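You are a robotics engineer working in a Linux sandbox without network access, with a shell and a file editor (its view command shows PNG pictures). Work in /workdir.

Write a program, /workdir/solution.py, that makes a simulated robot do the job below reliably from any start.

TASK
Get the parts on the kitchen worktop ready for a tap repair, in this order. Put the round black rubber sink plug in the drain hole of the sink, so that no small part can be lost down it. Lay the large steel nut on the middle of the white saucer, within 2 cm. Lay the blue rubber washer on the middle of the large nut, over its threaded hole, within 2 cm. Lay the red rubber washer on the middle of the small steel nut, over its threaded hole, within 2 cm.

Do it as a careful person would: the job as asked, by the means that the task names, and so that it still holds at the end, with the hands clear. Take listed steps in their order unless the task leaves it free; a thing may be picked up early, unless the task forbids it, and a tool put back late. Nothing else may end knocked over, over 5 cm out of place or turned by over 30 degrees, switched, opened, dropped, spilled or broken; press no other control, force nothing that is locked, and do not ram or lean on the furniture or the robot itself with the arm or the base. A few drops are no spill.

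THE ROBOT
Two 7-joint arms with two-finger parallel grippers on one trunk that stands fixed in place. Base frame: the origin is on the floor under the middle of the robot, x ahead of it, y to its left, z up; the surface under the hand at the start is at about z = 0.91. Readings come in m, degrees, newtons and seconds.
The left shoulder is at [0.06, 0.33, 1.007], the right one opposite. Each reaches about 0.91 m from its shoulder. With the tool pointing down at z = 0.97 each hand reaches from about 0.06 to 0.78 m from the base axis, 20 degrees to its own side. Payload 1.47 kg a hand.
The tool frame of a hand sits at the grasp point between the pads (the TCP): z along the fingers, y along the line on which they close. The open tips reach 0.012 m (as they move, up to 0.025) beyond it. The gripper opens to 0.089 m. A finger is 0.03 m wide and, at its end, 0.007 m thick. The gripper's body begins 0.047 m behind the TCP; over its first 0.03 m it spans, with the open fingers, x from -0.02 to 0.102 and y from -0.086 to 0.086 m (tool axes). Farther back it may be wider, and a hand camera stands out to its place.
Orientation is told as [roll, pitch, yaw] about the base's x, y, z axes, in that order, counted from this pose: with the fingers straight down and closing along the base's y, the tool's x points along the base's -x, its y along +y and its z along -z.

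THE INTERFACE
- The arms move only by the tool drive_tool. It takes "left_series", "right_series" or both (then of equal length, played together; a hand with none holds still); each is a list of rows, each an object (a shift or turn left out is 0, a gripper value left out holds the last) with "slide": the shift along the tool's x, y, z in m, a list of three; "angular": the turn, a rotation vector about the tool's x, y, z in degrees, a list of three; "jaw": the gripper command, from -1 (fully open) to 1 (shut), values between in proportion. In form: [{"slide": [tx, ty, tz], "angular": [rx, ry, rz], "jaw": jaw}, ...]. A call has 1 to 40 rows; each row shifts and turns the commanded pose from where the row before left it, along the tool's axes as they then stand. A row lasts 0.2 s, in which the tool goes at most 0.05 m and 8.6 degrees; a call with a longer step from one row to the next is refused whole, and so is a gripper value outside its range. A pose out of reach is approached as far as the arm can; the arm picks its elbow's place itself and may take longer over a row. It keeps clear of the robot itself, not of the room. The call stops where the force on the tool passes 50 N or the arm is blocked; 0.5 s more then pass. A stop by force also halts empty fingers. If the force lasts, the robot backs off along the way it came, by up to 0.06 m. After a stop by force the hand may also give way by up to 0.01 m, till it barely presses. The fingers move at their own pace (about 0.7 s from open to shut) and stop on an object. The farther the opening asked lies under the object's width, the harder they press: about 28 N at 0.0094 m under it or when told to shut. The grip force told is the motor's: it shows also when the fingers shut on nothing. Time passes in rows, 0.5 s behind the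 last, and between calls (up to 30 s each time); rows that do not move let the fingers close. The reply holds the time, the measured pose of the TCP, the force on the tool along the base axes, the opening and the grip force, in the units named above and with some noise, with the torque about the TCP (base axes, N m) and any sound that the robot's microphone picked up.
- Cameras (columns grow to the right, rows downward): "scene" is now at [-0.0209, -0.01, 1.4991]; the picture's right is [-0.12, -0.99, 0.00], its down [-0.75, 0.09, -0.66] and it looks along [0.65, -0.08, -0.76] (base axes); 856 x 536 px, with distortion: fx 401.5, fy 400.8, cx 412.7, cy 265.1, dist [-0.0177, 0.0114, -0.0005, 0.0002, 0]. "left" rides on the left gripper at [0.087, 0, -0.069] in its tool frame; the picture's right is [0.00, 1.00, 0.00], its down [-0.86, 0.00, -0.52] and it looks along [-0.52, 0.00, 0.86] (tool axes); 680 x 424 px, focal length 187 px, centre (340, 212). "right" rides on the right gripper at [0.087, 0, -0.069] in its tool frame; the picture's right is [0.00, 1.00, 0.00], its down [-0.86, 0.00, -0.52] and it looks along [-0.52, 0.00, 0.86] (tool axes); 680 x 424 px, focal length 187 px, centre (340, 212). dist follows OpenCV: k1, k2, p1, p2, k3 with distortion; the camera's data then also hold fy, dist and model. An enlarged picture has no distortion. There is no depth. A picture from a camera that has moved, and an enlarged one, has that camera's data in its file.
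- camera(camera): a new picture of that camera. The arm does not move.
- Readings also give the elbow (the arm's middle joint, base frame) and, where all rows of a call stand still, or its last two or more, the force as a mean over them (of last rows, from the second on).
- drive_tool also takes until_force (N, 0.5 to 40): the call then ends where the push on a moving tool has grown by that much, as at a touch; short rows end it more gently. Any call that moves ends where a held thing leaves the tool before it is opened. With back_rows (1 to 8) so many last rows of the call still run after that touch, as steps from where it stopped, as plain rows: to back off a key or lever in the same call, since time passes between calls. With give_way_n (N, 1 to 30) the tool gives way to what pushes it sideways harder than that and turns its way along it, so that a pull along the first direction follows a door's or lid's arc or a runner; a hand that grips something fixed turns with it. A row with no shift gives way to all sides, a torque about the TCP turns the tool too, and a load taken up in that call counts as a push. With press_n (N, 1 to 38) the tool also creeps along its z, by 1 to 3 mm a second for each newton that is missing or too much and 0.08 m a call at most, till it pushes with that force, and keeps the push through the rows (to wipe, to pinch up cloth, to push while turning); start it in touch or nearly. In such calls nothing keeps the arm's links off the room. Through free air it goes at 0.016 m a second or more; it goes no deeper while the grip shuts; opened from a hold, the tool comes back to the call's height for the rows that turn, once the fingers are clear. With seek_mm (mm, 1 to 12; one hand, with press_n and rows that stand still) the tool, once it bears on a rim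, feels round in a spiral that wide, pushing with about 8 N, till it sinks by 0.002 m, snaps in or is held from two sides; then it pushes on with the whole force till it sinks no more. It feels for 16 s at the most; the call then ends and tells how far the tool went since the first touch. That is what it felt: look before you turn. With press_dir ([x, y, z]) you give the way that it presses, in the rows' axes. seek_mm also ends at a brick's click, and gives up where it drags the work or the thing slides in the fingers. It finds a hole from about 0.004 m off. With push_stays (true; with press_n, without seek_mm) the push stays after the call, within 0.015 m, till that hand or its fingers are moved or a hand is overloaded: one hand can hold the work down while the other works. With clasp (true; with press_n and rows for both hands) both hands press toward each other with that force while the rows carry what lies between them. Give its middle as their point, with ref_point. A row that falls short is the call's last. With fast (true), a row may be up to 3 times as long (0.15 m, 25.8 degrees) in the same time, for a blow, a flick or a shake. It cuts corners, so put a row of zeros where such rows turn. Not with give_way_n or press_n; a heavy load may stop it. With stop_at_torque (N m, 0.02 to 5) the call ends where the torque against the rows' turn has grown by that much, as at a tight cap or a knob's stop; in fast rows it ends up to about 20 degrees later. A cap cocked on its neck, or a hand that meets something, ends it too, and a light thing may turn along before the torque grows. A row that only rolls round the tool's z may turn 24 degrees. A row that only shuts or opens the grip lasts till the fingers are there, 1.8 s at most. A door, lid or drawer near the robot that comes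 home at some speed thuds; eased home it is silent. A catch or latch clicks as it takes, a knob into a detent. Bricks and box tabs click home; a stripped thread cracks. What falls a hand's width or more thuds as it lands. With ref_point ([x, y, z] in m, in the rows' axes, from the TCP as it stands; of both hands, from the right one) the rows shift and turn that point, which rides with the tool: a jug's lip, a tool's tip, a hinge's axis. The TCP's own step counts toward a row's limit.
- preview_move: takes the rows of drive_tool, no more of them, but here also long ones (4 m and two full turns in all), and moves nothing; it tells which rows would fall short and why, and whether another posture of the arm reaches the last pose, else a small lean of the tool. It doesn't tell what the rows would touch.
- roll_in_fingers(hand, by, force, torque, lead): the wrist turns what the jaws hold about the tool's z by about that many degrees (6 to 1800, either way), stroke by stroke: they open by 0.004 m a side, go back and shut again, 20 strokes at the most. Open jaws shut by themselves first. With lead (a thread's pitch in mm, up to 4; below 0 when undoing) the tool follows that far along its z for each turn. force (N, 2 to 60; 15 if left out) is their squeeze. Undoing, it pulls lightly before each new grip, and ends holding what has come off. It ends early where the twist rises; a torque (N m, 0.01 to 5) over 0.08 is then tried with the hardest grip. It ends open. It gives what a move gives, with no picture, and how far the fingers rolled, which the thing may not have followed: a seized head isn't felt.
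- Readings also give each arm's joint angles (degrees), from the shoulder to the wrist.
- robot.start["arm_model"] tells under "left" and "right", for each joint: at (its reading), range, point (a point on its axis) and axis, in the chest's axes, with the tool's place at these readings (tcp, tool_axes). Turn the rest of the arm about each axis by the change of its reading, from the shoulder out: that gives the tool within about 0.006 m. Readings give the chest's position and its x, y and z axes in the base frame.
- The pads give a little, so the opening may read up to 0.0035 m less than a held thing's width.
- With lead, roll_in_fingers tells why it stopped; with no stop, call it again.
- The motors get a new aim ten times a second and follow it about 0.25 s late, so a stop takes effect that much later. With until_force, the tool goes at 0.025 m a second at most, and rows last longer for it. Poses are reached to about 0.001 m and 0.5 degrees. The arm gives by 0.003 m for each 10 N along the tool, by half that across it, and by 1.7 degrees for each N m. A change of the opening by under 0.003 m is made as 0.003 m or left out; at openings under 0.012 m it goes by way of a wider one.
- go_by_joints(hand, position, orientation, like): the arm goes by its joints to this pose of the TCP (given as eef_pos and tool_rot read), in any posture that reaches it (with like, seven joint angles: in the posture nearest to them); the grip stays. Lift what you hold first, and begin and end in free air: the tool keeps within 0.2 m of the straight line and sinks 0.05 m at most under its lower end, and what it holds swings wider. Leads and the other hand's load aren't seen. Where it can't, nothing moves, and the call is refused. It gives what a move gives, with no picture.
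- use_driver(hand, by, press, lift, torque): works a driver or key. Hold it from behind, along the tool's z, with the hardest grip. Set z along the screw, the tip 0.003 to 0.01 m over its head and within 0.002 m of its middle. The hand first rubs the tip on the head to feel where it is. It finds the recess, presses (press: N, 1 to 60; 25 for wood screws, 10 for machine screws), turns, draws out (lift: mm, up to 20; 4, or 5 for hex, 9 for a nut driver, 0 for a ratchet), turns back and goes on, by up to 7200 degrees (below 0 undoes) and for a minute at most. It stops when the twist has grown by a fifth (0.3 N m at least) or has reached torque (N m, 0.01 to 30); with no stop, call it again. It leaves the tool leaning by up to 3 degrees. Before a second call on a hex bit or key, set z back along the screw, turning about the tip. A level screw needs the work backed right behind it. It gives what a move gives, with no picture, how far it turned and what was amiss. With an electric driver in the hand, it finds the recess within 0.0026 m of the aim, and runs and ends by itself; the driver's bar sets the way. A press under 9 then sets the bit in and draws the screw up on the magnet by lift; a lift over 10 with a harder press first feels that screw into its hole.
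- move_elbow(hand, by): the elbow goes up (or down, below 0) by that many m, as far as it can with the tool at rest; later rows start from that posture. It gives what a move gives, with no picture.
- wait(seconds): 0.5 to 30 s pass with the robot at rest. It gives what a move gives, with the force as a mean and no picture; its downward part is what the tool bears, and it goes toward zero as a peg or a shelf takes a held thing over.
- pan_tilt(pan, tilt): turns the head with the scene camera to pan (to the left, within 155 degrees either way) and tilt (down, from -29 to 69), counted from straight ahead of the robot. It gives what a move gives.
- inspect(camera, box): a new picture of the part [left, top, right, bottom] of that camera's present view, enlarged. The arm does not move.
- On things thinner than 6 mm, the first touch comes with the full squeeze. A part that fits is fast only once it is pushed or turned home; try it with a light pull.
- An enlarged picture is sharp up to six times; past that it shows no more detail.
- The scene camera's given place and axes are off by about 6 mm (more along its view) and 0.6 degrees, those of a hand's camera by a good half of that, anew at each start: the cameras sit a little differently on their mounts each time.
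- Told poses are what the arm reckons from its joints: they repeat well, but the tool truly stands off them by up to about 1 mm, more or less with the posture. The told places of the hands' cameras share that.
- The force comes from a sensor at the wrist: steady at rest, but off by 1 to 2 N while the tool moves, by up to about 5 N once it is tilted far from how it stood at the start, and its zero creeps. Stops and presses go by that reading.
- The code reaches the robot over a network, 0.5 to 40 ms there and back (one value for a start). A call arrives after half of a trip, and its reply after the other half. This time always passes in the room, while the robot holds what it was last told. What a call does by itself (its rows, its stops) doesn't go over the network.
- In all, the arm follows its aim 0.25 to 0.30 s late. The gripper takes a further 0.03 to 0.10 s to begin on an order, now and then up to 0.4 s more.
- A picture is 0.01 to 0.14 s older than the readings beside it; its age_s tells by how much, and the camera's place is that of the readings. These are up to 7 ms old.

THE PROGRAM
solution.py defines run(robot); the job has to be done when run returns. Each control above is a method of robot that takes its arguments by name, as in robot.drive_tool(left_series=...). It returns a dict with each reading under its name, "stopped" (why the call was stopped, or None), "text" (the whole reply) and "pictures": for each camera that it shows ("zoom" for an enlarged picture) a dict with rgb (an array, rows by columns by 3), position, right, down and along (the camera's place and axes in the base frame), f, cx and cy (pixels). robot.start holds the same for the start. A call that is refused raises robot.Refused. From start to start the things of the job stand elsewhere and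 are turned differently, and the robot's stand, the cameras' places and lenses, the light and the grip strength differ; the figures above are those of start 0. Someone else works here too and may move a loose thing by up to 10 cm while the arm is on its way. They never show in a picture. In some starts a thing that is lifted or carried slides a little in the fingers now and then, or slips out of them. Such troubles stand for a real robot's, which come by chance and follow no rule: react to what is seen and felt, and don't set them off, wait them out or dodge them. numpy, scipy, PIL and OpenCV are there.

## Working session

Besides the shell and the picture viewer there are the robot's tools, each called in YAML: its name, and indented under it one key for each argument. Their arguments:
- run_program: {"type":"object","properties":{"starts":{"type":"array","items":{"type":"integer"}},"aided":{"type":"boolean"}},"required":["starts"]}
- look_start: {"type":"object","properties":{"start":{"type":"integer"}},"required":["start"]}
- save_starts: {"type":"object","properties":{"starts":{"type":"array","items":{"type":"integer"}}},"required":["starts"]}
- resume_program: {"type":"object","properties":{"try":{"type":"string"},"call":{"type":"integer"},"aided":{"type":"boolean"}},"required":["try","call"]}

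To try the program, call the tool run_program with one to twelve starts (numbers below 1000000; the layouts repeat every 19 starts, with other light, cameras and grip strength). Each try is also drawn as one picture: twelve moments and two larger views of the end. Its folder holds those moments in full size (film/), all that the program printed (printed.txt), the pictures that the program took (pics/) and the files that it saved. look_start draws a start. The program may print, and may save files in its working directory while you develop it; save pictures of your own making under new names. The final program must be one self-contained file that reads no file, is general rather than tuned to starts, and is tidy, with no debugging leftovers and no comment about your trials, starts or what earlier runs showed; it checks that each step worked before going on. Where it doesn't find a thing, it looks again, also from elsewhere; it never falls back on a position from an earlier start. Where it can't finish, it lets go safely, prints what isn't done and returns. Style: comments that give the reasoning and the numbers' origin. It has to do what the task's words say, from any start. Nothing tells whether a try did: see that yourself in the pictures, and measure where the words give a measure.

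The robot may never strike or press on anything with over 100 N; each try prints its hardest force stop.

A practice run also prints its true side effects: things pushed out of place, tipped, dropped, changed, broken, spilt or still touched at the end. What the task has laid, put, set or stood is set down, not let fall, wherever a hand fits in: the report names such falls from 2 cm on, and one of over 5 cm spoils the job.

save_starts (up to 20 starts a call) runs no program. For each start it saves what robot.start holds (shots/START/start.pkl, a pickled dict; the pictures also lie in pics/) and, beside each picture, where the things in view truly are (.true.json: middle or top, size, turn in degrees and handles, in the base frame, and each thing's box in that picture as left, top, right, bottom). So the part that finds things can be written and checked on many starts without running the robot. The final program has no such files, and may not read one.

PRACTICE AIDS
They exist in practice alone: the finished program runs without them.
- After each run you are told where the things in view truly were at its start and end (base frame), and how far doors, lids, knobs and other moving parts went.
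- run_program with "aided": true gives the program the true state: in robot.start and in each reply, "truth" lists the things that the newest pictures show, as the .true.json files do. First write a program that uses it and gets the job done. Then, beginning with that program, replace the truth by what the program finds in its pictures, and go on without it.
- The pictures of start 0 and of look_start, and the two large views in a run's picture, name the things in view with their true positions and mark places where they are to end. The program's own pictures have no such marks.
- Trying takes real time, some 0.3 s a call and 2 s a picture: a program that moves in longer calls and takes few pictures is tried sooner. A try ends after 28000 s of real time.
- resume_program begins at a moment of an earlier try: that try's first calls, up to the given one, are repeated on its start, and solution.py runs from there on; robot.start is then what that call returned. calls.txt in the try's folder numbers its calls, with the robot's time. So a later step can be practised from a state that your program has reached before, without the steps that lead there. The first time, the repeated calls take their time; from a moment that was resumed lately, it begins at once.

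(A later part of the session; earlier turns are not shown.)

```bash
cd /workdir; ls; wc -l src/*.py
```

```text
dev
pics
runs
shots
solution.py
src
start0
   52 src/00_head.py
  116 src/10_room.py
  265 src/20_arm.py
  165 src/30_hand.py
  139 src/40_things.py
  166 src/50_vision.py
  482 src/60_job.py
 1385 total
```

```bash
cd /workdir; cat src/00_head.py src/10_room.py src/20_arm.py
```

```text
"""Get the parts on the kitchen worktop ready for a tap repair.

The sink plug goes in the drain, the large nut on the saucer, the blue washer on the large nut and
the red washer on the small nut, in this order.

The head camera finds the sink, which places a model of the fitted kitchen. Every move is planned
against that model. A loose thing is looked for with the head and the hand cameras, and looked at
again from just above it before the fingers go down, since someone may have moved it. Heights are
felt, not trusted. A step counts as done only when a picture shows the thing in its place.

Lengths are in metres and angles in radians. A pose is [x, y, z, heading, tilt, roll] of the
TCP. The hand's camera is on the side that the heading points to, a positive tilt swings the
fingertips that way, and a positive roll swings them to the left of it.
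"""
from collections import Counter, namedtuple
from contextlib import contextmanager, suppress
from dataclasses import dataclass
from itertools import islice

import cv2
import numpy as np
from scipy import ndimage
from scipy.spatial.distance import cdist
from scipy.spatial.transform import Rotation

HANDS = ("left", "right")
UP = np.array([0.0, 0.0, 1.0])
DEG = np.pi / 180
RANDOM = np.random.default_rng(0)


class Setback(Exception):
    """A step did not work; the message says why."""


class NoWay(Setback):
    """No way to the goal was found, and nothing has moved."""


class NotFound(Setback):
    """A search has come to nothing."""


@contextmanager
def reported():
    """Print a setback and go on."""
    try:
        yield
    except Setback as why:
        print(f"Setback: {why}.")


# --------------------------------------------------------------------------------------------------
# The kitchen. Sizes were triangulated from pictures; x and y count from the middle of the drain,
# z from the floor. The robot stands square to the worktop, so only the drain's place is unknown.
# --------------------------------------------------------------------------------------------------

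WORKTOP_Z, SHEET_Z, BASIN_Z = 0.910, 0.912, 0.767
FRONT_EDGE, BACK_WALL = -0.295, 0.31
SHEET = (-0.21, 0.25, -0.505, 0.22)             # the sink's steel sheet: x from, to, y from, to
BASIN = (-0.165, 0.165, -0.177, 0.18)

FIXTURE_BOXES = (                               # lowest corner, highest corner
    ((BACK_WALL, -3, 0), (3, 3, 3)),
    ((-3, 0.285, 0), (3, 3, 3)),                # left wall
    ((-0.85, 0.225, 0.6), (-0.42, 3, 1.45)),    # towels on it
    ((-0.34, -3, 0), (3, -1.31, 3)),            # tall cupboard with its handles
    ((-0.09, -3, 1.38), (3, 3, 3)),             # wall cupboards with their handles
    ((-0.34, -3, 0), (-0.29, 3, 0.87)),         # handles under the worktop
    ((0.296, -0.468, 1.03), (3, -0.378, 1.12)),  # socket
    ((-0.017, 0.226, 0), (0.131, 3, 0.942)),    # sponge
)
FIXTURE_RODS = (                                # radius, corners of the middle line
    (0.023, (0.124, -0.319, 0.9), (0.124, -0.319, 1.062)),                          # tap
    (0.013, (0.135, -0.319, 1.062), (0.03, -0.319, 1.072)),                         # lever
    (0.014, (0.115, -0.3, 1.016), (0.024, -0.098, 1.051), (0.024, -0.1, 1.035)),    # spout
    (0.014, (0.106, -0.277, 1.02), (0.106, -0.277, 0.955), (0.091, -0.248, 0.955),  # cloth on it
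     (0.091, -0.248, 1.025), (0.077, -0.219, 1.03), (0.077, -0.219, 0.955),
     (0.062, -0.19, 0.955), (0.062, -0.19, 1.035)),
    (0.02, (0.28, -0.423, 1.075), (0.3, -0.423, 1.075)),                            # mains plug
    (0.007, (0.27, -0.423, 1.075), (0.245, -0.423, 1.066), (0.228, -0.424, 1.035),  # its cord
     (0.238, -0.43, 0.975), (0.255, -0.47, 0.925), (0.245, -0.56, 0.915), (0.165, -0.895, 0.915)),
    (0.088, (0.135, -0.98, 0.9), (0.135, -0.98, 1.09)),                             # kettle
    (0.03, (0.159, -1.094, 0.95), (0.159, -1.094, 1.14)),                           # its handle
    (0.02, (0.055, -1.052, 0.948), (0.1, -1.01, 0.948)),                            # its switch
    (0.036, (0.19, 0.255, 0.9), (0.19, 0.255, 1.15)),                               # two bottles
    (0.03, (0.273, 0.229, 0.9), (0.273, 0.229, 1.12)),
)


def inset(xy, rectangle):
    """How far points lie inside a rectangle (negative outside)."""
    x0, x1, y0, y1 = rectangle
    x, y = xy[..., 0], xy[..., 1]
    return np.minimum(np.minimum(x - x0, x1 - x), np.minimum(y - y0, y1 - y))


def from_box(points, low, high):
    beyond = np.maximum(low - points, points - high)
    return np.linalg.norm(np.maximum(beyond, 0), axis=-1) + np.minimum(beyond.max(-1), 0)


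def from_line(points, a, b):
    along = np.subtract(b, a)
    share = np.clip((points - a) @ along / (along @ along), 0, 1)
    return np.linalg.norm(points - a - share[..., None] * along, axis=-1)


class Field:
    """A distance function tabulated on a grid, so that whole paths are quickly checked."""

    def __init__(self, distance, low, high, cell):
        self.low, self.cell = np.array(low), cell
        axes = [np.arange(a, b + cell, cell) for a, b in zip(low, high)]
        grid = np.stack(np.meshgrid(*axes, indexing="ij"), -1)
        self.table = distance(grid.reshape(-1, 3)).reshape(grid.shape[:3]).astype(np.float32)

    def __call__(self, points):
        index = np.moveaxis((points - self.low) / self.cell, -1, 0)
        return ndimage.map_coordinates(self.table, index, order=1, mode="nearest")


class Kitchen:
    """Distances from points in the base frame to the furniture."""

    def __init__(self, drain_xy):
        self.origin = np.array([*drain_xy, 0.0])
        self.field = Field(self.tabulate, (-0.9, -1.4, 0.72), (0.34, 0.32, 1.5), 0.0125)

    @staticmethod
    def tabulate(points):
        distance = np.min([from_box(points, *box) for box in FIXTURE_BOXES], axis=0)
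        for radius, *corners in FIXTURE_RODS:
            for a, b in zip(corners, corners[1:]):
                distance = np.minimum(distance, from_line(points, a, b) - radius)
        return distance

    def from_fixtures(self, points):
        return self.field(points - self.origin)

    def from_counter(self, points):
        """Distance to the worktop and to the walls and floor of the basin."""
        local = points - self.origin
        aside = np.maximum(inset(local, BASIN), FRONT_EDGE - local[..., 0])
        above = local[..., 2] - SHEET_Z
        rim = np.where((aside > 0) & (above > 0), np.hypot(aside, above), np.maximum(aside, above))
        return np.minimum(rim, local[..., 2] - BASIN_Z)

    def surface(self, xy):
        """Height of what a loose thing at xy stands on."""
        local = xy[:2] - self.origin[:2]
        if inset(local, BASIN) > 0:
            return BASIN_Z
        return SHEET_Z if inset(local, SHEET) > 0 else WORKTOP_Z

    def fall(self, points):
        """How far a thing that slipped at these points might fall; near the front edge, to the floor."""
        local = points - self.origin
        ground = np.where(inset(local, BASIN) > -0.02, BASIN_Z, WORKTOP_Z)
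        return local[..., 2] - ground * np.clip((local[..., 0] - FRONT_EDGE) / 0.06, 0, 1)

    def share_in_sight(self, eyes, point):
        """For each eye, how much of a plug's breadth round the point no furniture hides."""
        rim = point + 0.02 * np.array([(1, 0, 0.4), (-1, 0, 0.4), (0, 1, 0.4), (0, -1, 0.4), (0, 0, 1)])
        rays = np.linspace(rim[:, None], eyes, 30)
        return (np.minimum(self.from_fixtures(rays), self.from_counter(rays)).min(0) > 0.002).mean(0)


# --------------------------------------------------------------------------------------------------
# The robot's body, as balls. Shapes were measured from its outline in pictures.
# --------------------------------------------------------------------------------------------------

FULL_OPENING = 0.089
FINGER_WIDTH, FINGER_TIP = 0.03, 0.007
CAMERA_IN_TOOL = np.array([0.087, 0.0, -0.069])
CAMERA_SQUINT = 31 * DEG                        # by which the hand's camera looks at the fingers
HEAD_AND_MAST = (0.09, (-0.102, 0, 0.7), (-0.102, 0, 1.45), (-0.03, 0, 1.5))

LINK_RODS = (                                   # left arm: joint (from 0) that carries it, radius, line
    (1, 0.058, (0, -0.06, 0), (0, -0.06, 0.1), (0, 0, 0.11), (0, 0, 0.24)),
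    (2, 0.052, (0, 0, -0.05), (0.052, -0.015, 0), (0.052, 0.07, 0)),
    (3, 0.05, (0, 0.07, 0), (-0.078, 0.05, 0.09), (-0.078, 0, 0.12), (-0.078, 0, 0.2)),
    (4, 0.04, (0, 0, -0.15), (0, 0.055, -0.07), (0, 0.055, 0)),
    (5, 0.04, (0, 0.03, 0), (0, -0.015, 0), (-0.076, 0, 0), (-0.076, 0, 0.08)),
)
HAND_RODS = (                                   # in the tool's axes: radius, line
    (0.042, (0, 0, -0.17), (0, 0, -0.13)),                                  # flange
    (0.035, (0, -0.02, -0.105), (0, 0.02, -0.105)),                         # body
    (0.026, (0, -0.029, -0.07), (0, 0.029, -0.07)),
    (0.014, (0, -0.05, -0.145), (0, 0.05, -0.145)),                         # connectors
    (0.02, (-0.04, 0, -0.082), (-0.04, 0, -0.102)),                         # box on the back
    (0.011, (0.04, 0, -0.112), (0.078, 0, -0.085)),                         # camera bracket
    (0.021, (0.088, 0, -0.072), (0.088, 0, -0.073)),                        # camera
)


def tip_length(opening):
    """How far the fingertips stand out beyond the TCP, felt on the worktop at these openings."""
    return np.interp(opening, (0, 0.008, 0.027, 0.036, 0.045, 0.058, 0.071, 0.089),
                     (0.0243, 0.0251, 0.025, 0.0245, 0.0234, 0.0214, 0.0186, 0.0123))


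def balls_along(radius, *corners):
    """Rows of [x, y, z, radius] that lie close enough together to fill a bent rod."""
    centres = [corners[0]]
    for a, b in zip(corners, corners[1:]):
        count = int(np.linalg.norm(np.subtract(b, a)) / max(radius, 0.014)) + 1
        centres.extend(np.linspace(a, b, count + 1)[1:])
    return np.column_stack([centres, np.full(len(centres), radius)])


def finger_balls(opening):
    """A finger thickens from its tip up to the knee of its linkage."""
    tip, balls = tip_length(opening), []
    for side in (-1, 1):
        for radius, x, (y0, z0), (y1, z1) in ((0.008, -0.008, (0.002, 0.008), (0.011, 0.035)),
                                              (0.008, 0.008, (0.002, 0.008), (0.011, 0.035)),
                                              (0.016, 0.0, (0.01, 0.048), (0.03, 0.072))):
            balls.append(balls_along(radius, (x, side * (opening / 2 + y0), tip - z0),
                                     (x, side * (opening / 2 + y1), tip - z1)))
    return np.vstack(balls)


def tool_axes(poses):
    """The tool's x, y and z axes, as columns."""
    (ch, ct, cr), (sh, st, sr) = (np.moveaxis(f(poses[..., 3:]), -1, 0) for f in (np.cos, np.sin))
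    ahead = np.stack([ch, sh, 0 * ch], -1)
    left = np.stack([-sh * cr, ch * cr, sr], -1)
    up = np.stack([sh * sr, -ch * sr, cr], -1)
    ct, st = ct[..., None], st[..., None]
    return np.stack([ct * ahead + st * up, -left, st * ahead - ct * up], -1)


def shifted(poses, shift):
    poses = np.array(poses, float)
    poses[..., :3] += shift
    return poses


def between(start, end):
    """The step from pose to pose, with the heading turning the shorter way."""
    step = end - start
    step[..., 3] = (step[..., 3] + np.pi) % (2 * np.pi) - np.pi
    return step


def stride(step):
    """Size of a step between poses: a radian of turn moves the wrist by about 0.2 m."""
    return np.linalg.norm(step * (1, 1, 1, 0.2, 0.2, 0.2), axis=-1)


class Arm:
    """Kinematics of one arm, for many postures at once."""

    def __init__(self, model, chest, side):
        # Turn the given joints back, from the wrist inward, to get the arm at zero readings.
        points = np.vstack([model["point"], model["tcp"]]) + chest
        axes = np.vstack([model["axis"], model["tool_axes"]]).astype(float)
        axes /= np.linalg.norm(axes, axis=1, keepdims=True)
        for joint in range(6, -1, -1):
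            undo = Rotation.from_rotvec(-axes[joint] * model["at"][joint] * DEG)
            points[joint + 1:] = undo.apply(points[joint + 1:] - points[joint]) + points[joint]
            axes[joint + 1:] = undo.apply(axes[joint + 1:])
        self.points, self.axes, self.tool = points, axes[:7], axes[7:].T
        self.shoulder, self.side = points[1], side
        self.skew = np.cross(np.eye(3), self.axes[:, None])
        self.limits = np.array(model["range"]) * DEG
        self.limits[3, 0] = 28 * DEG            # the elbow is straight at 23 degrees
        self.limits[5] = (-88 * DEG, 135 * DEG)  # folded further, the hand meets the forearm
        self.links = [(joint, balls_along(*rod) * (1, side, 1, 1)) for joint, *rod in LINK_RODS]
        self.hand = np.vstack([balls_along(*rod) for rod in HAND_RODS])

    def frames(self, joints):
        """Origins and axes of the seven links and of the tool, for rows of joint angles."""
        angle = joints[..., None, None]
        turns = np.eye(3) + np.sin(angle) * self.skew + (1 - np.cos(angle)) * (self.skew @ self.skew)
        origins, axes = [np.tile(self.points[0], (len(joints), 1))], [turns[:, 0]]
        for joint in range(1, 8):
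            origins.append(origins[-1] + axes[-1] @ (self.points[joint] - self.points[joint - 1]))
            axes.append(axes[-1] @ (turns[:, joint] if joint < 7 else self.tool))
        return np.stack(origins, 1), np.stack(axes, 1)

    def follow(self, joints, paths):
        """Postures along paths (count, steps, 6), and how far the tool stays behind each pose.

        drive_tool takes the least joint motion that follows its rows, and so does this.
        """
        joints = np.broadcast_to(joints, (len(paths), 7))
        postures, misses = [], []
        for poses in paths.swapaxes(0, 1):
            for _ in range(2):
                origins, axes = self.frames(joints)
                hinges = (axes[:, :7] @ self.axes[..., None])[..., 0]
                jacobian = np.concatenate([np.cross(hinges, origins[:, 7:] - origins[:, :7]),
                                           0.3 * hinges], 2)
                twist = np.cross(axes[:, 7], tool_axes(poses), axis=1).sum(2) / 2
                error = np.hstack([poses[:, :3] - origins[:, 7], 0.3 * twist])
                damped = jacobian.swapaxes(1, 2) @ jacobian + 1e-4 * np.eye(6)
                change = (jacobian @ np.linalg.solve(damped, error[..., None]))[..., 0]
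                joints = joints + np.clip(change, -0.3, 0.3)
            postures.append(joints)
            misses.append(np.linalg.norm(error, axis=1))
        return np.stack(postures, 1), np.stack(misses, 1)

    def balls(self, joints, fingers):
        """Centres (postures, balls, 3), radii, and the part each ball is of: 0 arm, 1 hand, 2 finger."""
        origins, axes = self.frames(joints)
        groups = self.links + [(7, self.hand), (7, fingers)]
        centres = [origins[:, None, i] + balls[:, :3] @ axes[:, i].swapaxes(1, 2) for i, balls in groups]
        parts = np.repeat([0] * len(self.links) + [1, 2], [len(balls) for _, balls in groups])
        return np.concatenate(centres, 1), np.concatenate([balls[:, 3] for _, balls in groups]), parts


# --------------------------------------------------------------------------------------------------
# Planning
# --------------------------------------------------------------------------------------------------

LEAST_ROOM = 0.008      # covers the error of the kitchen's model and of its place
TIGHT_ROOM = 0.002      # has to do for a grasp that cannot be had with more; the hand feels its way
AMPLE_ROOM = 0.035      # more than this is not worth a detour
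ARM_MARGIN = 0.01       # extra for the links, whose touch the wrist's sensor would not feel
SELF_MARGIN = 0.03      # extra toward the robot's own body, where it stops short by itself
TRAVEL_HEIGHT = 0.026   # extra under travelling fingers: so high is the tallest loose thing


def subdivide(corners, step):
    """Poses along straight legs between corners (count, corners, 6), at most a step apart."""
    legs = [corners[:, :1]]
    for a, b in zip(corners.swapaxes(0, 1), corners.swapaxes(0, 1)[1:]):
        share = np.linspace(0, 1, int(stride(b - a).max() / step) + 2)[1:, None]
        legs.append(a[:, None] + share * (b - a)[:, None])
    return np.concatenate(legs, 1)


class Planner:
    """Finds ways for one arm from where it stands."""

    def __init__(self, kitchen, arm, joints, pose, fingers, other_arm=()):
        self.kitchen, self.arm, self.joints, self.pose, self.fingers = kitchen, arm, joints, pose, fingers
        body = np.array([*balls_along(*HEAD_AND_MAST), *other_arm])
        self.from_body = Field(lambda points: (cdist(points, body[:, :3]) - body[:, 3]).min(1),
                               (-0.4, -1, 0.7), (0.95, 1.2, 1.6), 0.04)

    def room(self, postures, misses, travelling=True):
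        """Least clearance in each posture; being out of reach or near a joint's end counts too."""
        joints = postures.reshape(-1, 7)
        centres, radii, parts = self.arm.balls(joints, self.fingers)
        counter = self.kitchen.from_counter(centres) - radii
        # The counter's height is well known, so a little more than the travel height is ample.
        counter[:, parts == 2] = 3 * (counter[:, parts == 2] - TRAVEL_HEIGHT) if travelling else np.inf
        furniture = np.minimum(self.kitchen.from_fixtures(centres) - radii, counter)
        distance = np.minimum(furniture - ARM_MARGIN * (parts == 0),
                              self.from_body(centres) - radii - SELF_MARGIN)
        own_shoulder = np.linalg.norm(centres[:, parts > 0] - self.arm.shoulder, axis=2).min(1) - 0.14
        slack = np.minimum(joints - self.arm.limits[:, 0], self.arm.limits[:, 1] - joints).min(1)
        # Twisted past a right angle, the upper arm tends to roll over into a posture with little range.
        twist = 0.012 + 0.04 * np.maximum(100 * DEG - np.abs(joints[:, 2]), 0)
        room = np.min([distance.min(1), own_shoulder, 0.1 * slack, twist,
                       AMPLE_ROOM * (1.5 - misses.ravel() / 0.004)], axis=0)
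        return np.minimum(room, AMPLE_ROOM).reshape(misses.shape)

    def unwound(self, poses):
        """The poses with headings that keep the last joint nearest to the middle of its range."""
        def bearing(pose):
            return np.arctan2(pose[..., 1] - self.arm.shoulder[1], pose[..., 0] - self.arm.shoulder[0])
        middle = self.pose[3] - self.arm.side * self.joints[6] + bearing(poses) - bearing(self.pose)
        poses = np.array(poses)
        poses[..., 3] += 2 * np.pi * np.round((middle - poses[..., 3]) / (2 * np.pi))
        return poses

    def rate(self, options):
        """Least room of each option (count, poses, 6): a pose to travel to and the approach from it."""
        options = self.unwound(options)
        way = np.linspace(self.pose, options[:, 0], 16, axis=1)
        postures, misses = self.arm.follow(self.joints, np.concatenate([way, options], 1))
        postures, misses = postures[:, 16:], misses[:, 16:]
        return np.minimum(self.room(postures[:, :1], misses[:, :1])[:, 0],
                          self.room(postures, misses, travelling=False).min(1))

    def judge(self, corners, step, low):
        """Cost of ways through these corners, their poses, and the room at each pose."""
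        paths = subdivide(corners, step)
        room = self.room(*self.arm.follow(self.joints, paths))
        steps = stride(np.diff(paths, axis=1))
        fall = np.minimum(self.kitchen.fall(paths[:, 1:, :3]), 0.4)
        pinch = (1 - room[:, 1:] / AMPLE_ROOM) ** 2
        # A way may start or end in a tighter place than is allowed, provided that it gets no tighter.
        least = np.minimum(room[:, 0], np.maximum(room[:, -1], TIGHT_ROOM)) - 0.001
        breach = np.maximum(np.minimum(LEAST_ROOM, least) - room.min(1), 0)
        cost = (steps * (1 + 12 * pinch + 30 * low * fall)).sum(1) + 300 * breach
        return cost, breach, paths, room

    def route(self, goal, way_in, low):
        """Corners of a clear way to the goal, or None. With low, it keeps close over the worktop.

        Corners are drawn at random round a first guess, and drawn again round the best of them.
        The guesses are the straight line and, out of a tight place, the way that led into it.
        """
        goal = self.unwound(goal)
        direct = np.array([[self.pose, goal]])
        _, breach, _, room = self.judge(direct, 0.01, low)
        if breach[0] == 0 and room.min() > min(room[0, 0], room[0, -1], 0.025) - 0.002:
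            return direct[0]
        guesses = [(np.linspace(self.pose, goal, 4), 1.0), (np.linspace(self.pose, goal, 5), 1.5)]
        if way_in is not None:
            back = self.unwound(way_in[-2::-1][:3])
            guesses.insert(1, (np.vstack([self.pose, back, (back[-1] + goal) / 2, goal]), 0.4))
        for mean, spread in guesses:
            scatter = np.zeros_like(mean)
            scatter[1:-1] = spread * np.array([0.08, 0.08, 0.05, 0.5, 0.25, 0.08])
            best = mean[None]
            for _ in range(10):
                # Each corner is drawn with a spread of its own, so that a good one may stay put.
                draws = RANDOM.normal(mean, scatter * RANDOM.uniform(0, 1.6, (60, len(mean), 1)))
                corners = np.concatenate([best, draws])
                best = corners[np.argsort(self.judge(corners, 0.03, low)[0])[:8]]
                mean, scatter = best.mean(0), 0.5 * scatter + 0.5 * best.std(0)
            cost, breach, _, _ = self.judge(best, 0.008, low)
            if breach[cost.argmin()] == 0:
                return best[cost.argmin()]
        return None

    def legs(self, corners):
        """The end and the least room of each leg; none turns by so much that its way is in doubt."""
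        _, _, (path,), (room,) = self.judge(corners[None], 0.008, False)
        first = 0
        for index in range(1, len(path)):
            at_corner = np.isclose(path[index], corners[1:]).all(1).any()
            if at_corner or abs(path[index, 3] - path[first, 3]) > 150 * DEG:
                yield path[index], room[first:index + 1].min()
                first = index
```

```bash
cd /workdir; cat src/30_hand.py src/40_things.py
```

```text
# --------------------------------------------------------------------------------------------------
# Moving a hand
# --------------------------------------------------------------------------------------------------

TOOL_AT_REST = np.diag([-1.0, 1.0, -1.0])       # the tool's axes at roll, pitch and yaw zero
BRISK, GENTLE, CREEP = 0.028, 0.01, 0.003       # strides of a row; 0.03 is the longest turn allowed
TOUCH = 2.5                                     # N, just over the force sensor's error in motion
BUMP = 10                                       # N, over its error with the tool tilted far as well
CAREFUL_ROOM = 0.02                             # with less room, a leg goes slowly and feels for a bump


class Hand:
    """One arm and its gripper. The readings are shared with the other hand and kept up to date."""

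    def __init__(self, robot, readings, name, kitchen):
        self.robot, self.readings, self.name, self.kitchen = robot, readings, name, kitchen
        self.side = 1 if name == "left" else -1
        self.arm = Arm(readings["arm_model"][name], readings["chest position"], self.side)
        self.other = None
        self.aim = self.pose                    # the commanded pose, from which rows count
        self.way_in = None                      # the corners of its last long way
        self.parked = False
        self.asked = FULL_OPENING
        self.camera_error = np.zeros(3)
        self.camera_fit = 0.2                   # how well the fingers bore that out; chance gives 0.1
        self.load = np.zeros((0, 4))            # balls round a held thing, in the tool's axes

    def reading(self, what):
        return np.array(self.readings[f"{self.name}_{what}"], float)

    @property
    def position(self):
        return self.reading("eef_pos")

    @property
    def axes(self):
        return Rotation.from_euler("xyz", self.reading("tool_rot") * DEG).as_matrix() @ TOOL_AT_REST

    @property
    def eye(self):
        return self.position + self.axes @ CAMERA_IN_TOOL

    @property
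    def pose(self):
        x, y, z = self.axes.T
        return np.array([*self.position, np.arctan2(y[0], -y[1]), np.arctan2(x[2], -z[2]), -np.arcsin(y[2])])

    @property
    def joints(self):
        return self.reading("joint angles") * DEG

    @property
    def opening(self):
        return float(self.reading("width"))

    @property
    def holding(self):
        """Empty fingers reach the opening that was asked; the least squeeze used is 0.004."""
        return self.opening > self.asked + 0.0015

    def balls(self):
        centres, radii, _ = self.arm.balls(self.joints[None], finger_balls(self.opening))
        return np.column_stack([centres[0], radii])

    def planner(self, opening=None, alone=False):
        fingers = np.vstack([finger_balls(opening or self.opening), self.load])
        return Planner(self.kitchen, self.arm, self.joints, self.pose, fingers,
                       () if alone else self.other.balls())

    def drive(self, rows, **options):
        """Play the rows, 40 to a call, and return why they were stopped, or None."""
        self.parked = False
        for first in range(0, len(rows), 40):
            try:
                reply = self.robot.drive_tool(**{f"{self.name}_series": rows[first:first + 40]}, **options)
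            except self.robot.Refused as why:
                return f"refused: {why}"
            self.readings.update(reply)
            if reply["stopped"]:
                return reply["stopped"]
        return None

    def set_opening(self, opening):
        if opening != self.asked:
            self.asked = opening
            self.drive([{"jaw": 1 - 2 * opening / FULL_OPENING}])

    def glide(self, goal, step, **options):
        """Go straight to a pose, turning the shorter way, and return why it stopped, or None."""
        start = goal - between(self.aim, goal)
        poses = subdivide(np.array([[start, goal]]), step)[0]
        axes = tool_axes(poses)
        slides = np.einsum("nij,ni->nj", axes[:-1], np.diff(poses[:, :3], axis=0))
        turns = Rotation.from_matrix(axes[:-1].swapaxes(1, 2) @ axes[1:]).as_rotvec() / DEG
        rows = []
        for slide, turn in zip(slides, turns):
            parts = int(np.linalg.norm(turn) / 8.5) + 1
            rows += parts * [{"slide": (slide / parts).tolist(), "angular": (turn / parts).tolist()}]
        stopped = self.drive(rows, **options)
        # After a stop the robot counts from the place on the line that the tool got to.
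        line = np.linspace(start, goal, 400)
        self.aim = line[stride(between(line, self.pose)).argmin() if stopped else -1]
        return stopped

    def go(self, goal, careful=True):
        """Go straight to a pose through free air; back off and complain if something is in the way."""
        start, held = self.aim, self.holding
        stopped = self.glide(goal, GENTLE, until_force=BUMP) if careful else self.glide(goal, BRISK)
        if stopped and not (held and not self.holding):
            back = between(self.aim, start)
            self.glide(self.aim + back * min(1, 0.02 / (stride(back) + 1e-6)), GENTLE)
        # Taking over a share of a small miss keeps the rows' rounding from adding up.
        miss = between(self.aim, self.pose)
        self.aim = self.aim + miss * (0.3 if stride(miss) < 0.004 else 1)
        if held and not self.holding:
            raise Setback("it slipped out of the fingers")
        if stopped:
            raise Setback(f"the {self.name} hand was stopped on its way")
        if stride(miss) > 0.01:
            raise Setback(f"the {self.name} hand fell short of its aim")

    def feel_down(self, depth, force=TOUCH):
        """Sink by up to this depth, and tell whether something was touched."""
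        return self.glide(shifted(self.aim, -depth * UP), CREEP, until_force=force) is not None

    def travel(self, options, merits):
        """Go to the first pose of the best option that a way leads to, and return its index."""
        planner = self.planner()
        merits = np.array(merits, float)
        for _ in range(4):
            if merits.max() == -np.inf:
                break
            best = merits.argmax()
            corners = planner.route(options[best, 0], self.way_in, low=self.holding)
            if corners is not None:
                if stride(corners[-1] - corners[0]) > 0.08:
                    self.way_in = corners
                for corner, room in planner.legs(corners):
                    self.go(corner, careful=room < CAREFUL_ROOM)
                return best
            # Options much like this one would be shut off in the same way.
            goals = planner.unwound(options[:, 0])
            merits[stride(goals - goals[best]) < 0.08] = -np.inf
        raise NoWay(f"no clear way for the {self.name} hand")

    def park(self):
        """Draw the hand back to its own side, with the wrist unwound and the elbow up."""
        if self.parked:
            return
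        options = np.array([[[x, self.side * y, z, turn * DEG, 0, 0]] for x in (0.22, 0.28, 0.34)
                            for y in (0.12, 0.2, 0.28, 0.36, 0.44, 0.52) for z in (1.02, 1.1)
                            for turn in range(-120, 121, 40)])
        room = self.planner().rate(options)
        aside = self.side * options[:, 0, 1] - options[:, 0, 0]
        self.travel(options, merit(room, 0.02 * aside - 0.002 * np.abs(options[:, 0, 3])))
        if abs(self.joints[2]) < 90 * DEG:
            self.readings.update(self.robot.move_elbow(hand=self.name, by=0.1))
        self.parked = True


def merit(room, liking, least=LEAST_ROOM):
    """Rank options by their room plus a liking, in metres of room that it is worth."""
    return np.where(room >= least, room + liking, -np.inf)


# --------------------------------------------------------------------------------------------------
# The loose things and how they are held. Sizes were measured in enlarged pictures.
# --------------------------------------------------------------------------------------------------

@dataclass(frozen=True)
class Grasp:
    width: float        # of the part between the fingers
    opening: float      # of the fingers on their way down
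    squeeze: float      # how much under the width they are asked to shut: 8 N on rubber, 28 N on steel
    ledge: float        # height of what the open fingertips come down on
    gap: float          # by which the fingertips rise again; off a thin ring they would ride over it
    slant: float        # by how much the edge of a tilted fingertip may rise where it holds
    tilts: tuple        # degrees
    rolls: tuple = (0,)
    shares: tuple = (0,)    # places along the pads, from -1 to 1


@dataclass(frozen=True)
class Kind:
    name: str
    radius: float
    height: float
    outlines: tuple     # the level outlines by which it is known: distance from its axis, height
    colour: str
    least_fit: float    # between the fit that it has in pictures and that of other shapes of its colour
    sides: int = 0      # 0 if it is round
    seat: float = 0.0   # height at which a thing laid on it rests
    grasp: Grasp = None


@dataclass
class Sighting:
    foot: np.ndarray    # the middle of its underside
    turn: float = 0.0   # heading that a flat of a nut faces
    size: float = 1.0   # over 1 if it looks larger, and so is nearer, than was supposed
    fit: float = 1.0    # share of its outlines that the picture bore out


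# The plug is taken by its knob, which allows the steep tilts that get under and behind the tap.
PLUG = Kind("sink plug", 0.027, 0.026, ((0.026, 0.005), (0.0076, 0.0245)), "black", 0.4,
            grasp=Grasp(0.015, 0.028, 0.009, 0.007, 0, 0.008, tuple(range(-35, 66, 10)), (-25, 0, 25)))
LARGE_NUT = Kind("large nut", 0.0145, 0.013, ((0.0126, 0.0125), (0.006, 0.0125)), "steel", 0.45, 6, 0.013,
                 Grasp(0.025, 0.041, 0.009, 0, 0.004, 0.004, (0, 10, 20, 30)))
SMALL_NUT = Kind("small nut", 0.009, 0.008, ((0.008, 0.0075), (0.0036, 0.0075)), "steel", 0.52, 6, 0.008)
BLUE_WASHER = Kind("blue washer", 0.0175, 0.003, ((0.0175, 0.002), (0.0069, 0.002)), "blue", 0.3,
                   grasp=Grasp(0.0342, 0.048, 0.0036, 0, 0, 0.0015, (0, 8, 16), shares=(-0.6, 0, 0.6)))
RED_WASHER = Kind("red washer", 0.012, 0.003, ((0.0118, 0.002), (0.0046, 0.002)), "red", 0.3,
                  grasp=Grasp(0.0228, 0.037, 0.0036, 0, 0, 0.0015, (0, 8, 16), shares=(-0.6, 0, 0.6)))
SAUCER = Kind("saucer", 0.06, 0.018, ((0.0585, 0.0145), (0.0343, 0.0045)), "white", 0.3, seat=0.0045)
DRAIN = Kind("drain", 0.035, 0.0, ((0.0343, 0.0), (0.0207, 0.0)), "steel", 0.35)
# The key tag is no part of the job, but the fingers must miss it.
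KEY_TAG = Kind("key tag", 0.016, 0.003, ((0.0155, 0.002),), "green", 0.5)

LOOSE = (PLUG, SAUCER, LARGE_NUT, SMALL_NUT, BLUE_WASHER, RED_WASHER, KEY_TAG)

# A thing, where it goes, and how far off the middle it may lie. That is less than the task's 0.02,
# so that the plug covers the whole hole and the washers lie firmly over the threads.
Step = namedtuple("Step", "kind target tolerance")
STEPS = (Step(PLUG, DRAIN, 0.005), Step(LARGE_NUT, SAUCER, 0.01),
         Step(BLUE_WASHER, LARGE_NUT, 0.008), Step(RED_WASHER, SMALL_NUT, 0.006))

FEEL = 0.005            # the last stretch, which is made straight down and by touch
HOVER = 0.036           # from here the hand's camera has the thing in the middle of its picture
HEADINGS = np.arange(0, 360, 15)


def all_stances(headings, tilts, rolls=(0,), shares=(0,)):
    """Ways to hold a thing: rows of heading, tilt, roll, and where along the pads it sits (-1 to 1)."""
    return np.stack(np.meshgrid(headings, tilts, rolls, shares), -1).reshape(-1, 4) * (DEG, DEG, DEG, 1)


def upright(tilt):
    """The axis of a held thing, in the tool's axes; the pads square it up, whatever the roll."""
    return np.stack([np.sin(tilt), 0 * tilt, -np.cos(tilt)], -1)


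def foot_in_tool(kind, stances):
    """Where the foot of a well-held thing is, in the tool's axes.

    A tilted fingertip has one corner lowest; the thing has to be near enough to that corner
    for the pad to reach down its side. Of two rolled fingers, one comes down before the other.
    """
    grasp, (_, tilt, roll, share) = kind.grasp, stances.T
    way, rise = np.where(tilt < 0, -1, 1), np.abs(np.tan(tilt)) + 1e-6
    first, last = -grasp.slant * rise, np.minimum(FINGER_WIDTH * np.cos(tilt), grasp.slant / rise)
    ahead = (way * (first + last) + share * (last - first)) / 2
    below = grasp.ledge + grasp.gap + (grasp.opening / 2 + FINGER_TIP) * np.abs(np.sin(roll))
    return np.stack([ahead * np.cos(tilt) - below * np.sin(tilt) - way * FINGER_WIDTH / 2, 0 * tilt,
                     ahead * np.sin(tilt) + below * np.cos(tilt) + tip_length(grasp.width)], -1)


def approaches(kind, foot, stances, held=None):
    """For each stance: the pose to hover at, halfway, where feeling begins, and with the thing at foot."""
    empty = held is None
    held = foot_in_tool(kind, stances) if empty else held
    poses = np.column_stack([np.tile(foot, (len(stances), 1)), stances[:, :3]])
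    axes = tool_axes(poses)
    gripped = 0.75 * kind.height                # the height at which rolled fingers straddle it
    poses[:, :3] += gripped * UP - np.einsum("nij,nj->ni", axes, held + gripped * upright(stances[:, 1]))
    # Back out along the fingers, but rise enough to travel even when they lie nearly flat.
    back = -HOVER * axes[..., 2]
    back[:, 2] = np.maximum(back[:, 2], 0.024)
    hover = shifted(poses, FEEL * UP + back)
    # A held thing may have slid down in the fingers, so feeling begins higher with one.
    near = shifted(poses, (1 if empty else 3) * FEEL * UP)
    return np.stack([hover, (hover + near) / 2, near, poses], 1)


def squared(kind, sighting, stances):
    """The stances turned by as little as it takes for the pads to meet two flats of a nut."""
    stances = np.array(stances)
    if kind.sides:
        pitch = 2 * np.pi / kind.sides
        stances[..., 0] -= (stances[..., 0] - sighting.turn) % pitch - pitch / 2
    return stances


def fingertips(poses, opening):
    """The outer corners of the open fingertips (poses, 4, 3)."""
    corners = np.array([(x * FINGER_WIDTH / 2, y * (opening / 2 + FINGER_TIP), tip_length(opening))
                        for x in (-1, 1) for y in (-1, 1)])
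    return poses[:, None, :3] + corners @ tool_axes(poses).swapaxes(1, 2)


def finger_room(poses, opening, neighbours):
    """Room between the fingertips and (kind, sighting) pairs; those are seen closely, so it counts triple."""
    axes = tool_axes(poses)
    tips = poses[:, :3] + tip_length(opening) * axes[..., 2]
    room = np.full(len(poses), AMPLE_ROOM)
    for kind, sighting in neighbours:
        offset = (sighting.foot - tips) * (1, 1, 0)
        across = np.abs((offset * axes[..., 1]).sum(1))
        along = np.sqrt(np.maximum((offset ** 2).sum(1) - across ** 2, 0))
        outer = opening / 2 + FINGER_TIP + 0.4 * kind.height
        distance = np.hypot(np.maximum(along - FINGER_WIDTH / 2, 0), np.maximum(across - outer, 0))
        room = np.minimum(room, LEAST_ROOM + 3 * (distance - kind.radius))
    return room
```

```bash
cd /workdir; cat src/50_vision.py
```

```text
# --------------------------------------------------------------------------------------------------
# Seeing. Steel mirrors its surroundings and the worktop glares, so brightness says little. Things
# are found by their outlines instead: by how well the edges in a picture run along them.
# --------------------------------------------------------------------------------------------------

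COLOURS = {             # the rubber's own ratios are about 2; a camera's colour cast stays under 1.2
    "red": lambda r, g, b: r > 1.5 * max(g, b),
    "blue": lambda r, g, b: b > 1.5 * r,
    "green": lambda r, g, b: g > 1.3 * max(r, b),
    "black": lambda r, g, b: max(r, g, b) < 110,
    "white": lambda r, g, b: min(r, g, b) > 100,
    "steel": lambda r, g, b: r < 1.5 * g and b < 1.5 * r,
}
FINGER_EDGES = np.array([                       # in the tool's axes, from the middle of the pad's end
    [(0.015, 0.0025, 0), (0.015, 0.0065, 0)], [(0.015, 0.007, -0.001), (0.015, 0.007, -0.016)],     # blade
    [(0.014, 0, -0.001), (-0.014, 0, -0.001)], [(-0.014, 0, -0.001), (-0.014, 0, -0.036)],          # pad
    [(0.01, 0.0085, -0.012), (0.01, 0.0125, -0.012)], [(0.01, 0.013, -0.013), (0.01, 0.013, -0.03)],  # rib
])


def project(picture, points):
    """Columns and rows at which a picture shows points; far outside it for those behind the camera."""
    offset = points - np.array(picture["position"])
    depth = np.maximum(offset @ picture["along"], 1e-6)
    x, y = (np.clip(offset @ picture[axis] / depth, -9, 9) for axis in ("right", "down"))
    k1, k2, p1, p2, k3 = picture.get("dist", np.zeros(5))
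    r2 = np.minimum(x * x + y * y, 2)
    radial = 1 + r2 * (k1 + r2 * (k2 + r2 * k3))
    x, y = (x * radial + 2 * p1 * x * y + p2 * (r2 + 2 * x * x),
            y * radial + 2 * p2 * x * y + p1 * (r2 + 2 * y * y))
    return picture["cx"] + picture["f"] * x, picture["cy"] + picture.get("fy", picture["f"]) * y


def edge_field(image, seen=True):
    """Edges as complex numbers: twice the angle of the colour gradient, so that light on dark
    equals dark on light, and a length that nears 1 where the gradient stands out of the grain."""
    image = cv2.GaussianBlur(np.sqrt(image.astype(np.float32) + 4), (0, 0), 0.8)
    gradient = cv2.Sobel(image, -1, 1, 0) + 1j * cv2.Sobel(image, -1, 0, 1)
    energy = (np.abs(gradient) ** 2).sum(2)
    seen = np.broadcast_to(seen, energy.shape)
    grain = 6 * np.median(energy[seen]) if seen.any() else 0
    # Weighing against the strongest edge close by keeps the ridge of a strong edge narrow.
    return seen * (gradient ** 2).sum(2) / (0.8 * energy + 0.2 * cv2.dilate(energy, np.ones((5, 5))) + grain + 0.1)


def camera_error(picture, position, axes, opening):
    """How far a hand's camera sits from its told place, in the tool's axes, and how well that fits.

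    The fingers are in every picture at a known place, so the camera is shifted till their edges
    lie on the edges seen. What its tilt adds is nearly the same for a thing just past the fingers.
    """
    lines = FINGER_EDGES + (0, opening / 2, tip_length(opening))
    starts, ends = np.vstack([lines, lines * (1, -1, 1)]).swapaxes(0, 1)
    points = position + np.linspace(starts, ends, 11)[1:-1] @ axes.T
    u, v = project(picture, points)
    across = -np.exp(2j * np.arctan2(v[-1] - v[0], u[-1] - u[0]))
    sharp = edge_field(picture["rgb"])
    error = np.zeros(3)
    for step, count, blur in ((0.0007, 12, 2), (0.00015, 8, 0)):
        steps = np.arange(-count, count + 1) * step
        errors = error + np.stack(np.meshgrid(steps, steps, steps), -1).reshape(-1, 3)
        u, v = project(picture, points - (errors @ axes.T)[:, None, None])
        edges = ndimage.map_coordinates(ndimage.gaussian_filter(sharp, blur), (v, u), order=1)
        fits = (edges / across).real.mean((1, 2))
        error = errors[fits.argmax()]
    return error, fits.max()


class Plan:
    """A picture laid flat on a level square: rows run along x, columns along y."""

    def __init__(self, picture, middle, reach, cell):
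        self.middle, self.cell, self.count = middle, cell, int(np.ceil(reach / cell))
        steps = np.arange(-self.count, self.count + 1) * cell
        points = middle + np.stack(np.meshgrid(steps, steps, [0], indexing="ij"), -1)[:, :, 0]
        u, v = project(picture, points)
        image = picture["rgb"]
        pixels = cell * picture["f"] / np.linalg.norm(middle - picture["position"])
        if pixels > 1.3:
            image = cv2.GaussianBlur(image, (0, 0), 0.4 * pixels)
        self.image = cv2.remap(image.astype(np.float32), u.astype(np.float32), v.astype(np.float32),
                               cv2.INTER_LINEAR, borderMode=cv2.BORDER_REPLICATE)
        self.seen = (u > 3) & (u < image.shape[1] - 4) & (v > 3) & (v < image.shape[0] - 4)
        self.edges = edge_field(self.image, self.seen)

    def fit(self, corners):
        """For every cell, the share of a polygon (corners in x, y), put there, that edges bear out."""
        sides = np.roll(corners, -1, 0) - corners
        lengths = np.linalg.norm(sides, axis=1)
        count = int(2 * lengths.max() / self.cell) + 1
        half = int(np.abs(corners).max() / self.cell) + 2
        cells = half + (corners + (np.arange(count)[:, None, None] + 0.5) / count * sides) / self.cell
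        across = -np.exp(2j * np.arctan2(*sides.T)) * lengths / lengths.sum() / count
        stencil, low = np.zeros((2 * half + 1, 2 * half + 1), complex), np.floor(cells).astype(int)
        for near in np.ndindex(2, 2):
            np.add.at(stencil, tuple((low + near).T), (across * np.abs(1 - (cells - low) - near).prod(2)).T)
        return sum(cv2.filter2D(part(self.edges).astype(np.float32), -1, part(stencil),
                                borderType=cv2.BORDER_CONSTANT) for part in (np.real, np.imag))

    def peaks(self, scores, reach):
        """Yield the cells of the best scores within reach of the middle, and their exact offsets from it."""
        offsets = np.abs(np.arange(-self.count, self.count + 1)) * self.cell
        rest = np.where(np.maximum.outer(offsets, offsets) <= reach, scores, -np.inf)
        while rest.max() > -np.inf:
            row, column = np.unravel_index(rest.argmax(), rest.shape)
            around = scores[row - 1:row + 2, column - 1:column + 2]
            fraction = np.array(ndimage.center_of_mass(np.maximum(around - around.mean(), 1e-9))) - 1
            yield (row, column), np.append((fraction + (row, column) - self.count) * self.cell, 0)
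            rest[max(row - 6, 0):row + 7, max(column - 6, 0):column + 7] = -np.inf


def polygon(distance, sides=0, turn=0.0):
    """Corners round the origin, with the sides at this distance; without sides, a circle."""
    sides = sides or 40
    angles = turn + (np.arange(sides) + 0.5) * 2 * np.pi / sides
    return distance / np.cos(np.pi / sides) * np.column_stack([np.cos(angles), np.sin(angles)])


def matches(picture, kind, around, reach, cell, turns, sizes):
    """Yield the places where a picture has the outlines of a thing, the best fit first."""
    cell = max(cell, 0.7 * np.linalg.norm(around - picture["position"]) / picture["f"])
    distances, heights = np.transpose(kind.outlines)
    plans = [Plan(picture, around + height * UP, reach + 1.2 * kind.radius + 4 * cell, cell) for height in heights]
    shapes = [(turn, size) for turn in (turns if kind.sides else [0]) for size in sizes]
    # A long outline is less often matched by chance than a short one, so it weighs more.
    fits = np.array([np.average([plan.fit(polygon(size * distance, kind.sides, turn))
                                 for plan, distance in zip(plans, distances)], 0, np.sqrt(distances))
                     for turn, size in shapes])
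    for (row, column), offset in plans[0].peaks(fits.max(0), reach):
        best = fits[:, row, column].argmax()
        yield Sighting(around + offset, *shapes[best], fits[best, row, column])


def has_colour(picture, kind, foot):
    """Whether the ring just inside the outer outline has the colour of the thing."""
    distance, height = kind.outlines[0]
    u, v = project(picture, foot + np.insert(polygon(0.75 * distance), 2, height, axis=1))
    return COLOURS[kind.colour](*(np.median(ndimage.map_coordinates(channel, (v, u), order=0, mode="nearest"))
                                  for channel in np.moveaxis(picture["rgb"], 2, 0)))


def spot(picture, kind, around, reach, leeway=0.04):
    """The sighting of a thing that stands within reach of a point and level with it, or None.

    It may look larger or smaller by the leeway, as its distance is not exactly known.
    """
    def sizes(step):
        return 1 + step * np.arange(-int(leeway / step), int(leeway / step) + 1)

    rough = matches(picture, kind, around, reach, kind.radius / 16, np.arange(0, 60, 10) * DEG, sizes(0.05))
    fine = [next(matches(picture, kind, guess.foot, kind.radius / 7, kind.radius / 40,
                         guess.turn + np.arange(-6, 7, 3) * DEG, sizes(0.013)))
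            for guess in islice(rough, 4) if guess.fit > kind.least_fit / 2 and has_colour(picture, kind, guess.foot)]
    best = max(fine, key=lambda sighting: sighting.fit, default=None)
    return best if best and best.fit > kind.least_fit else None


def spot_sink(pictures, around, reach):
    """The drain's x and y from the outlines of the sheet and the basin, and the fit summed over the pictures."""
    plans = [Plan(picture, np.append(around, SHEET_Z), reach + 0.52, 0.006) for picture in pictures]
    fits = sum(share * plan.fit(np.array([(x0, y0), (x1, y0), (x1, y1), (x0, y1)])) for plan in plans
               for share, (x0, x1, y0, y1) in ((0.63, SHEET), (0.37, BASIN)))        # by their lengths
    cell, offset = next(plans[0].peaks(fits, reach))
    return around + offset[:2], fits[cell]
```

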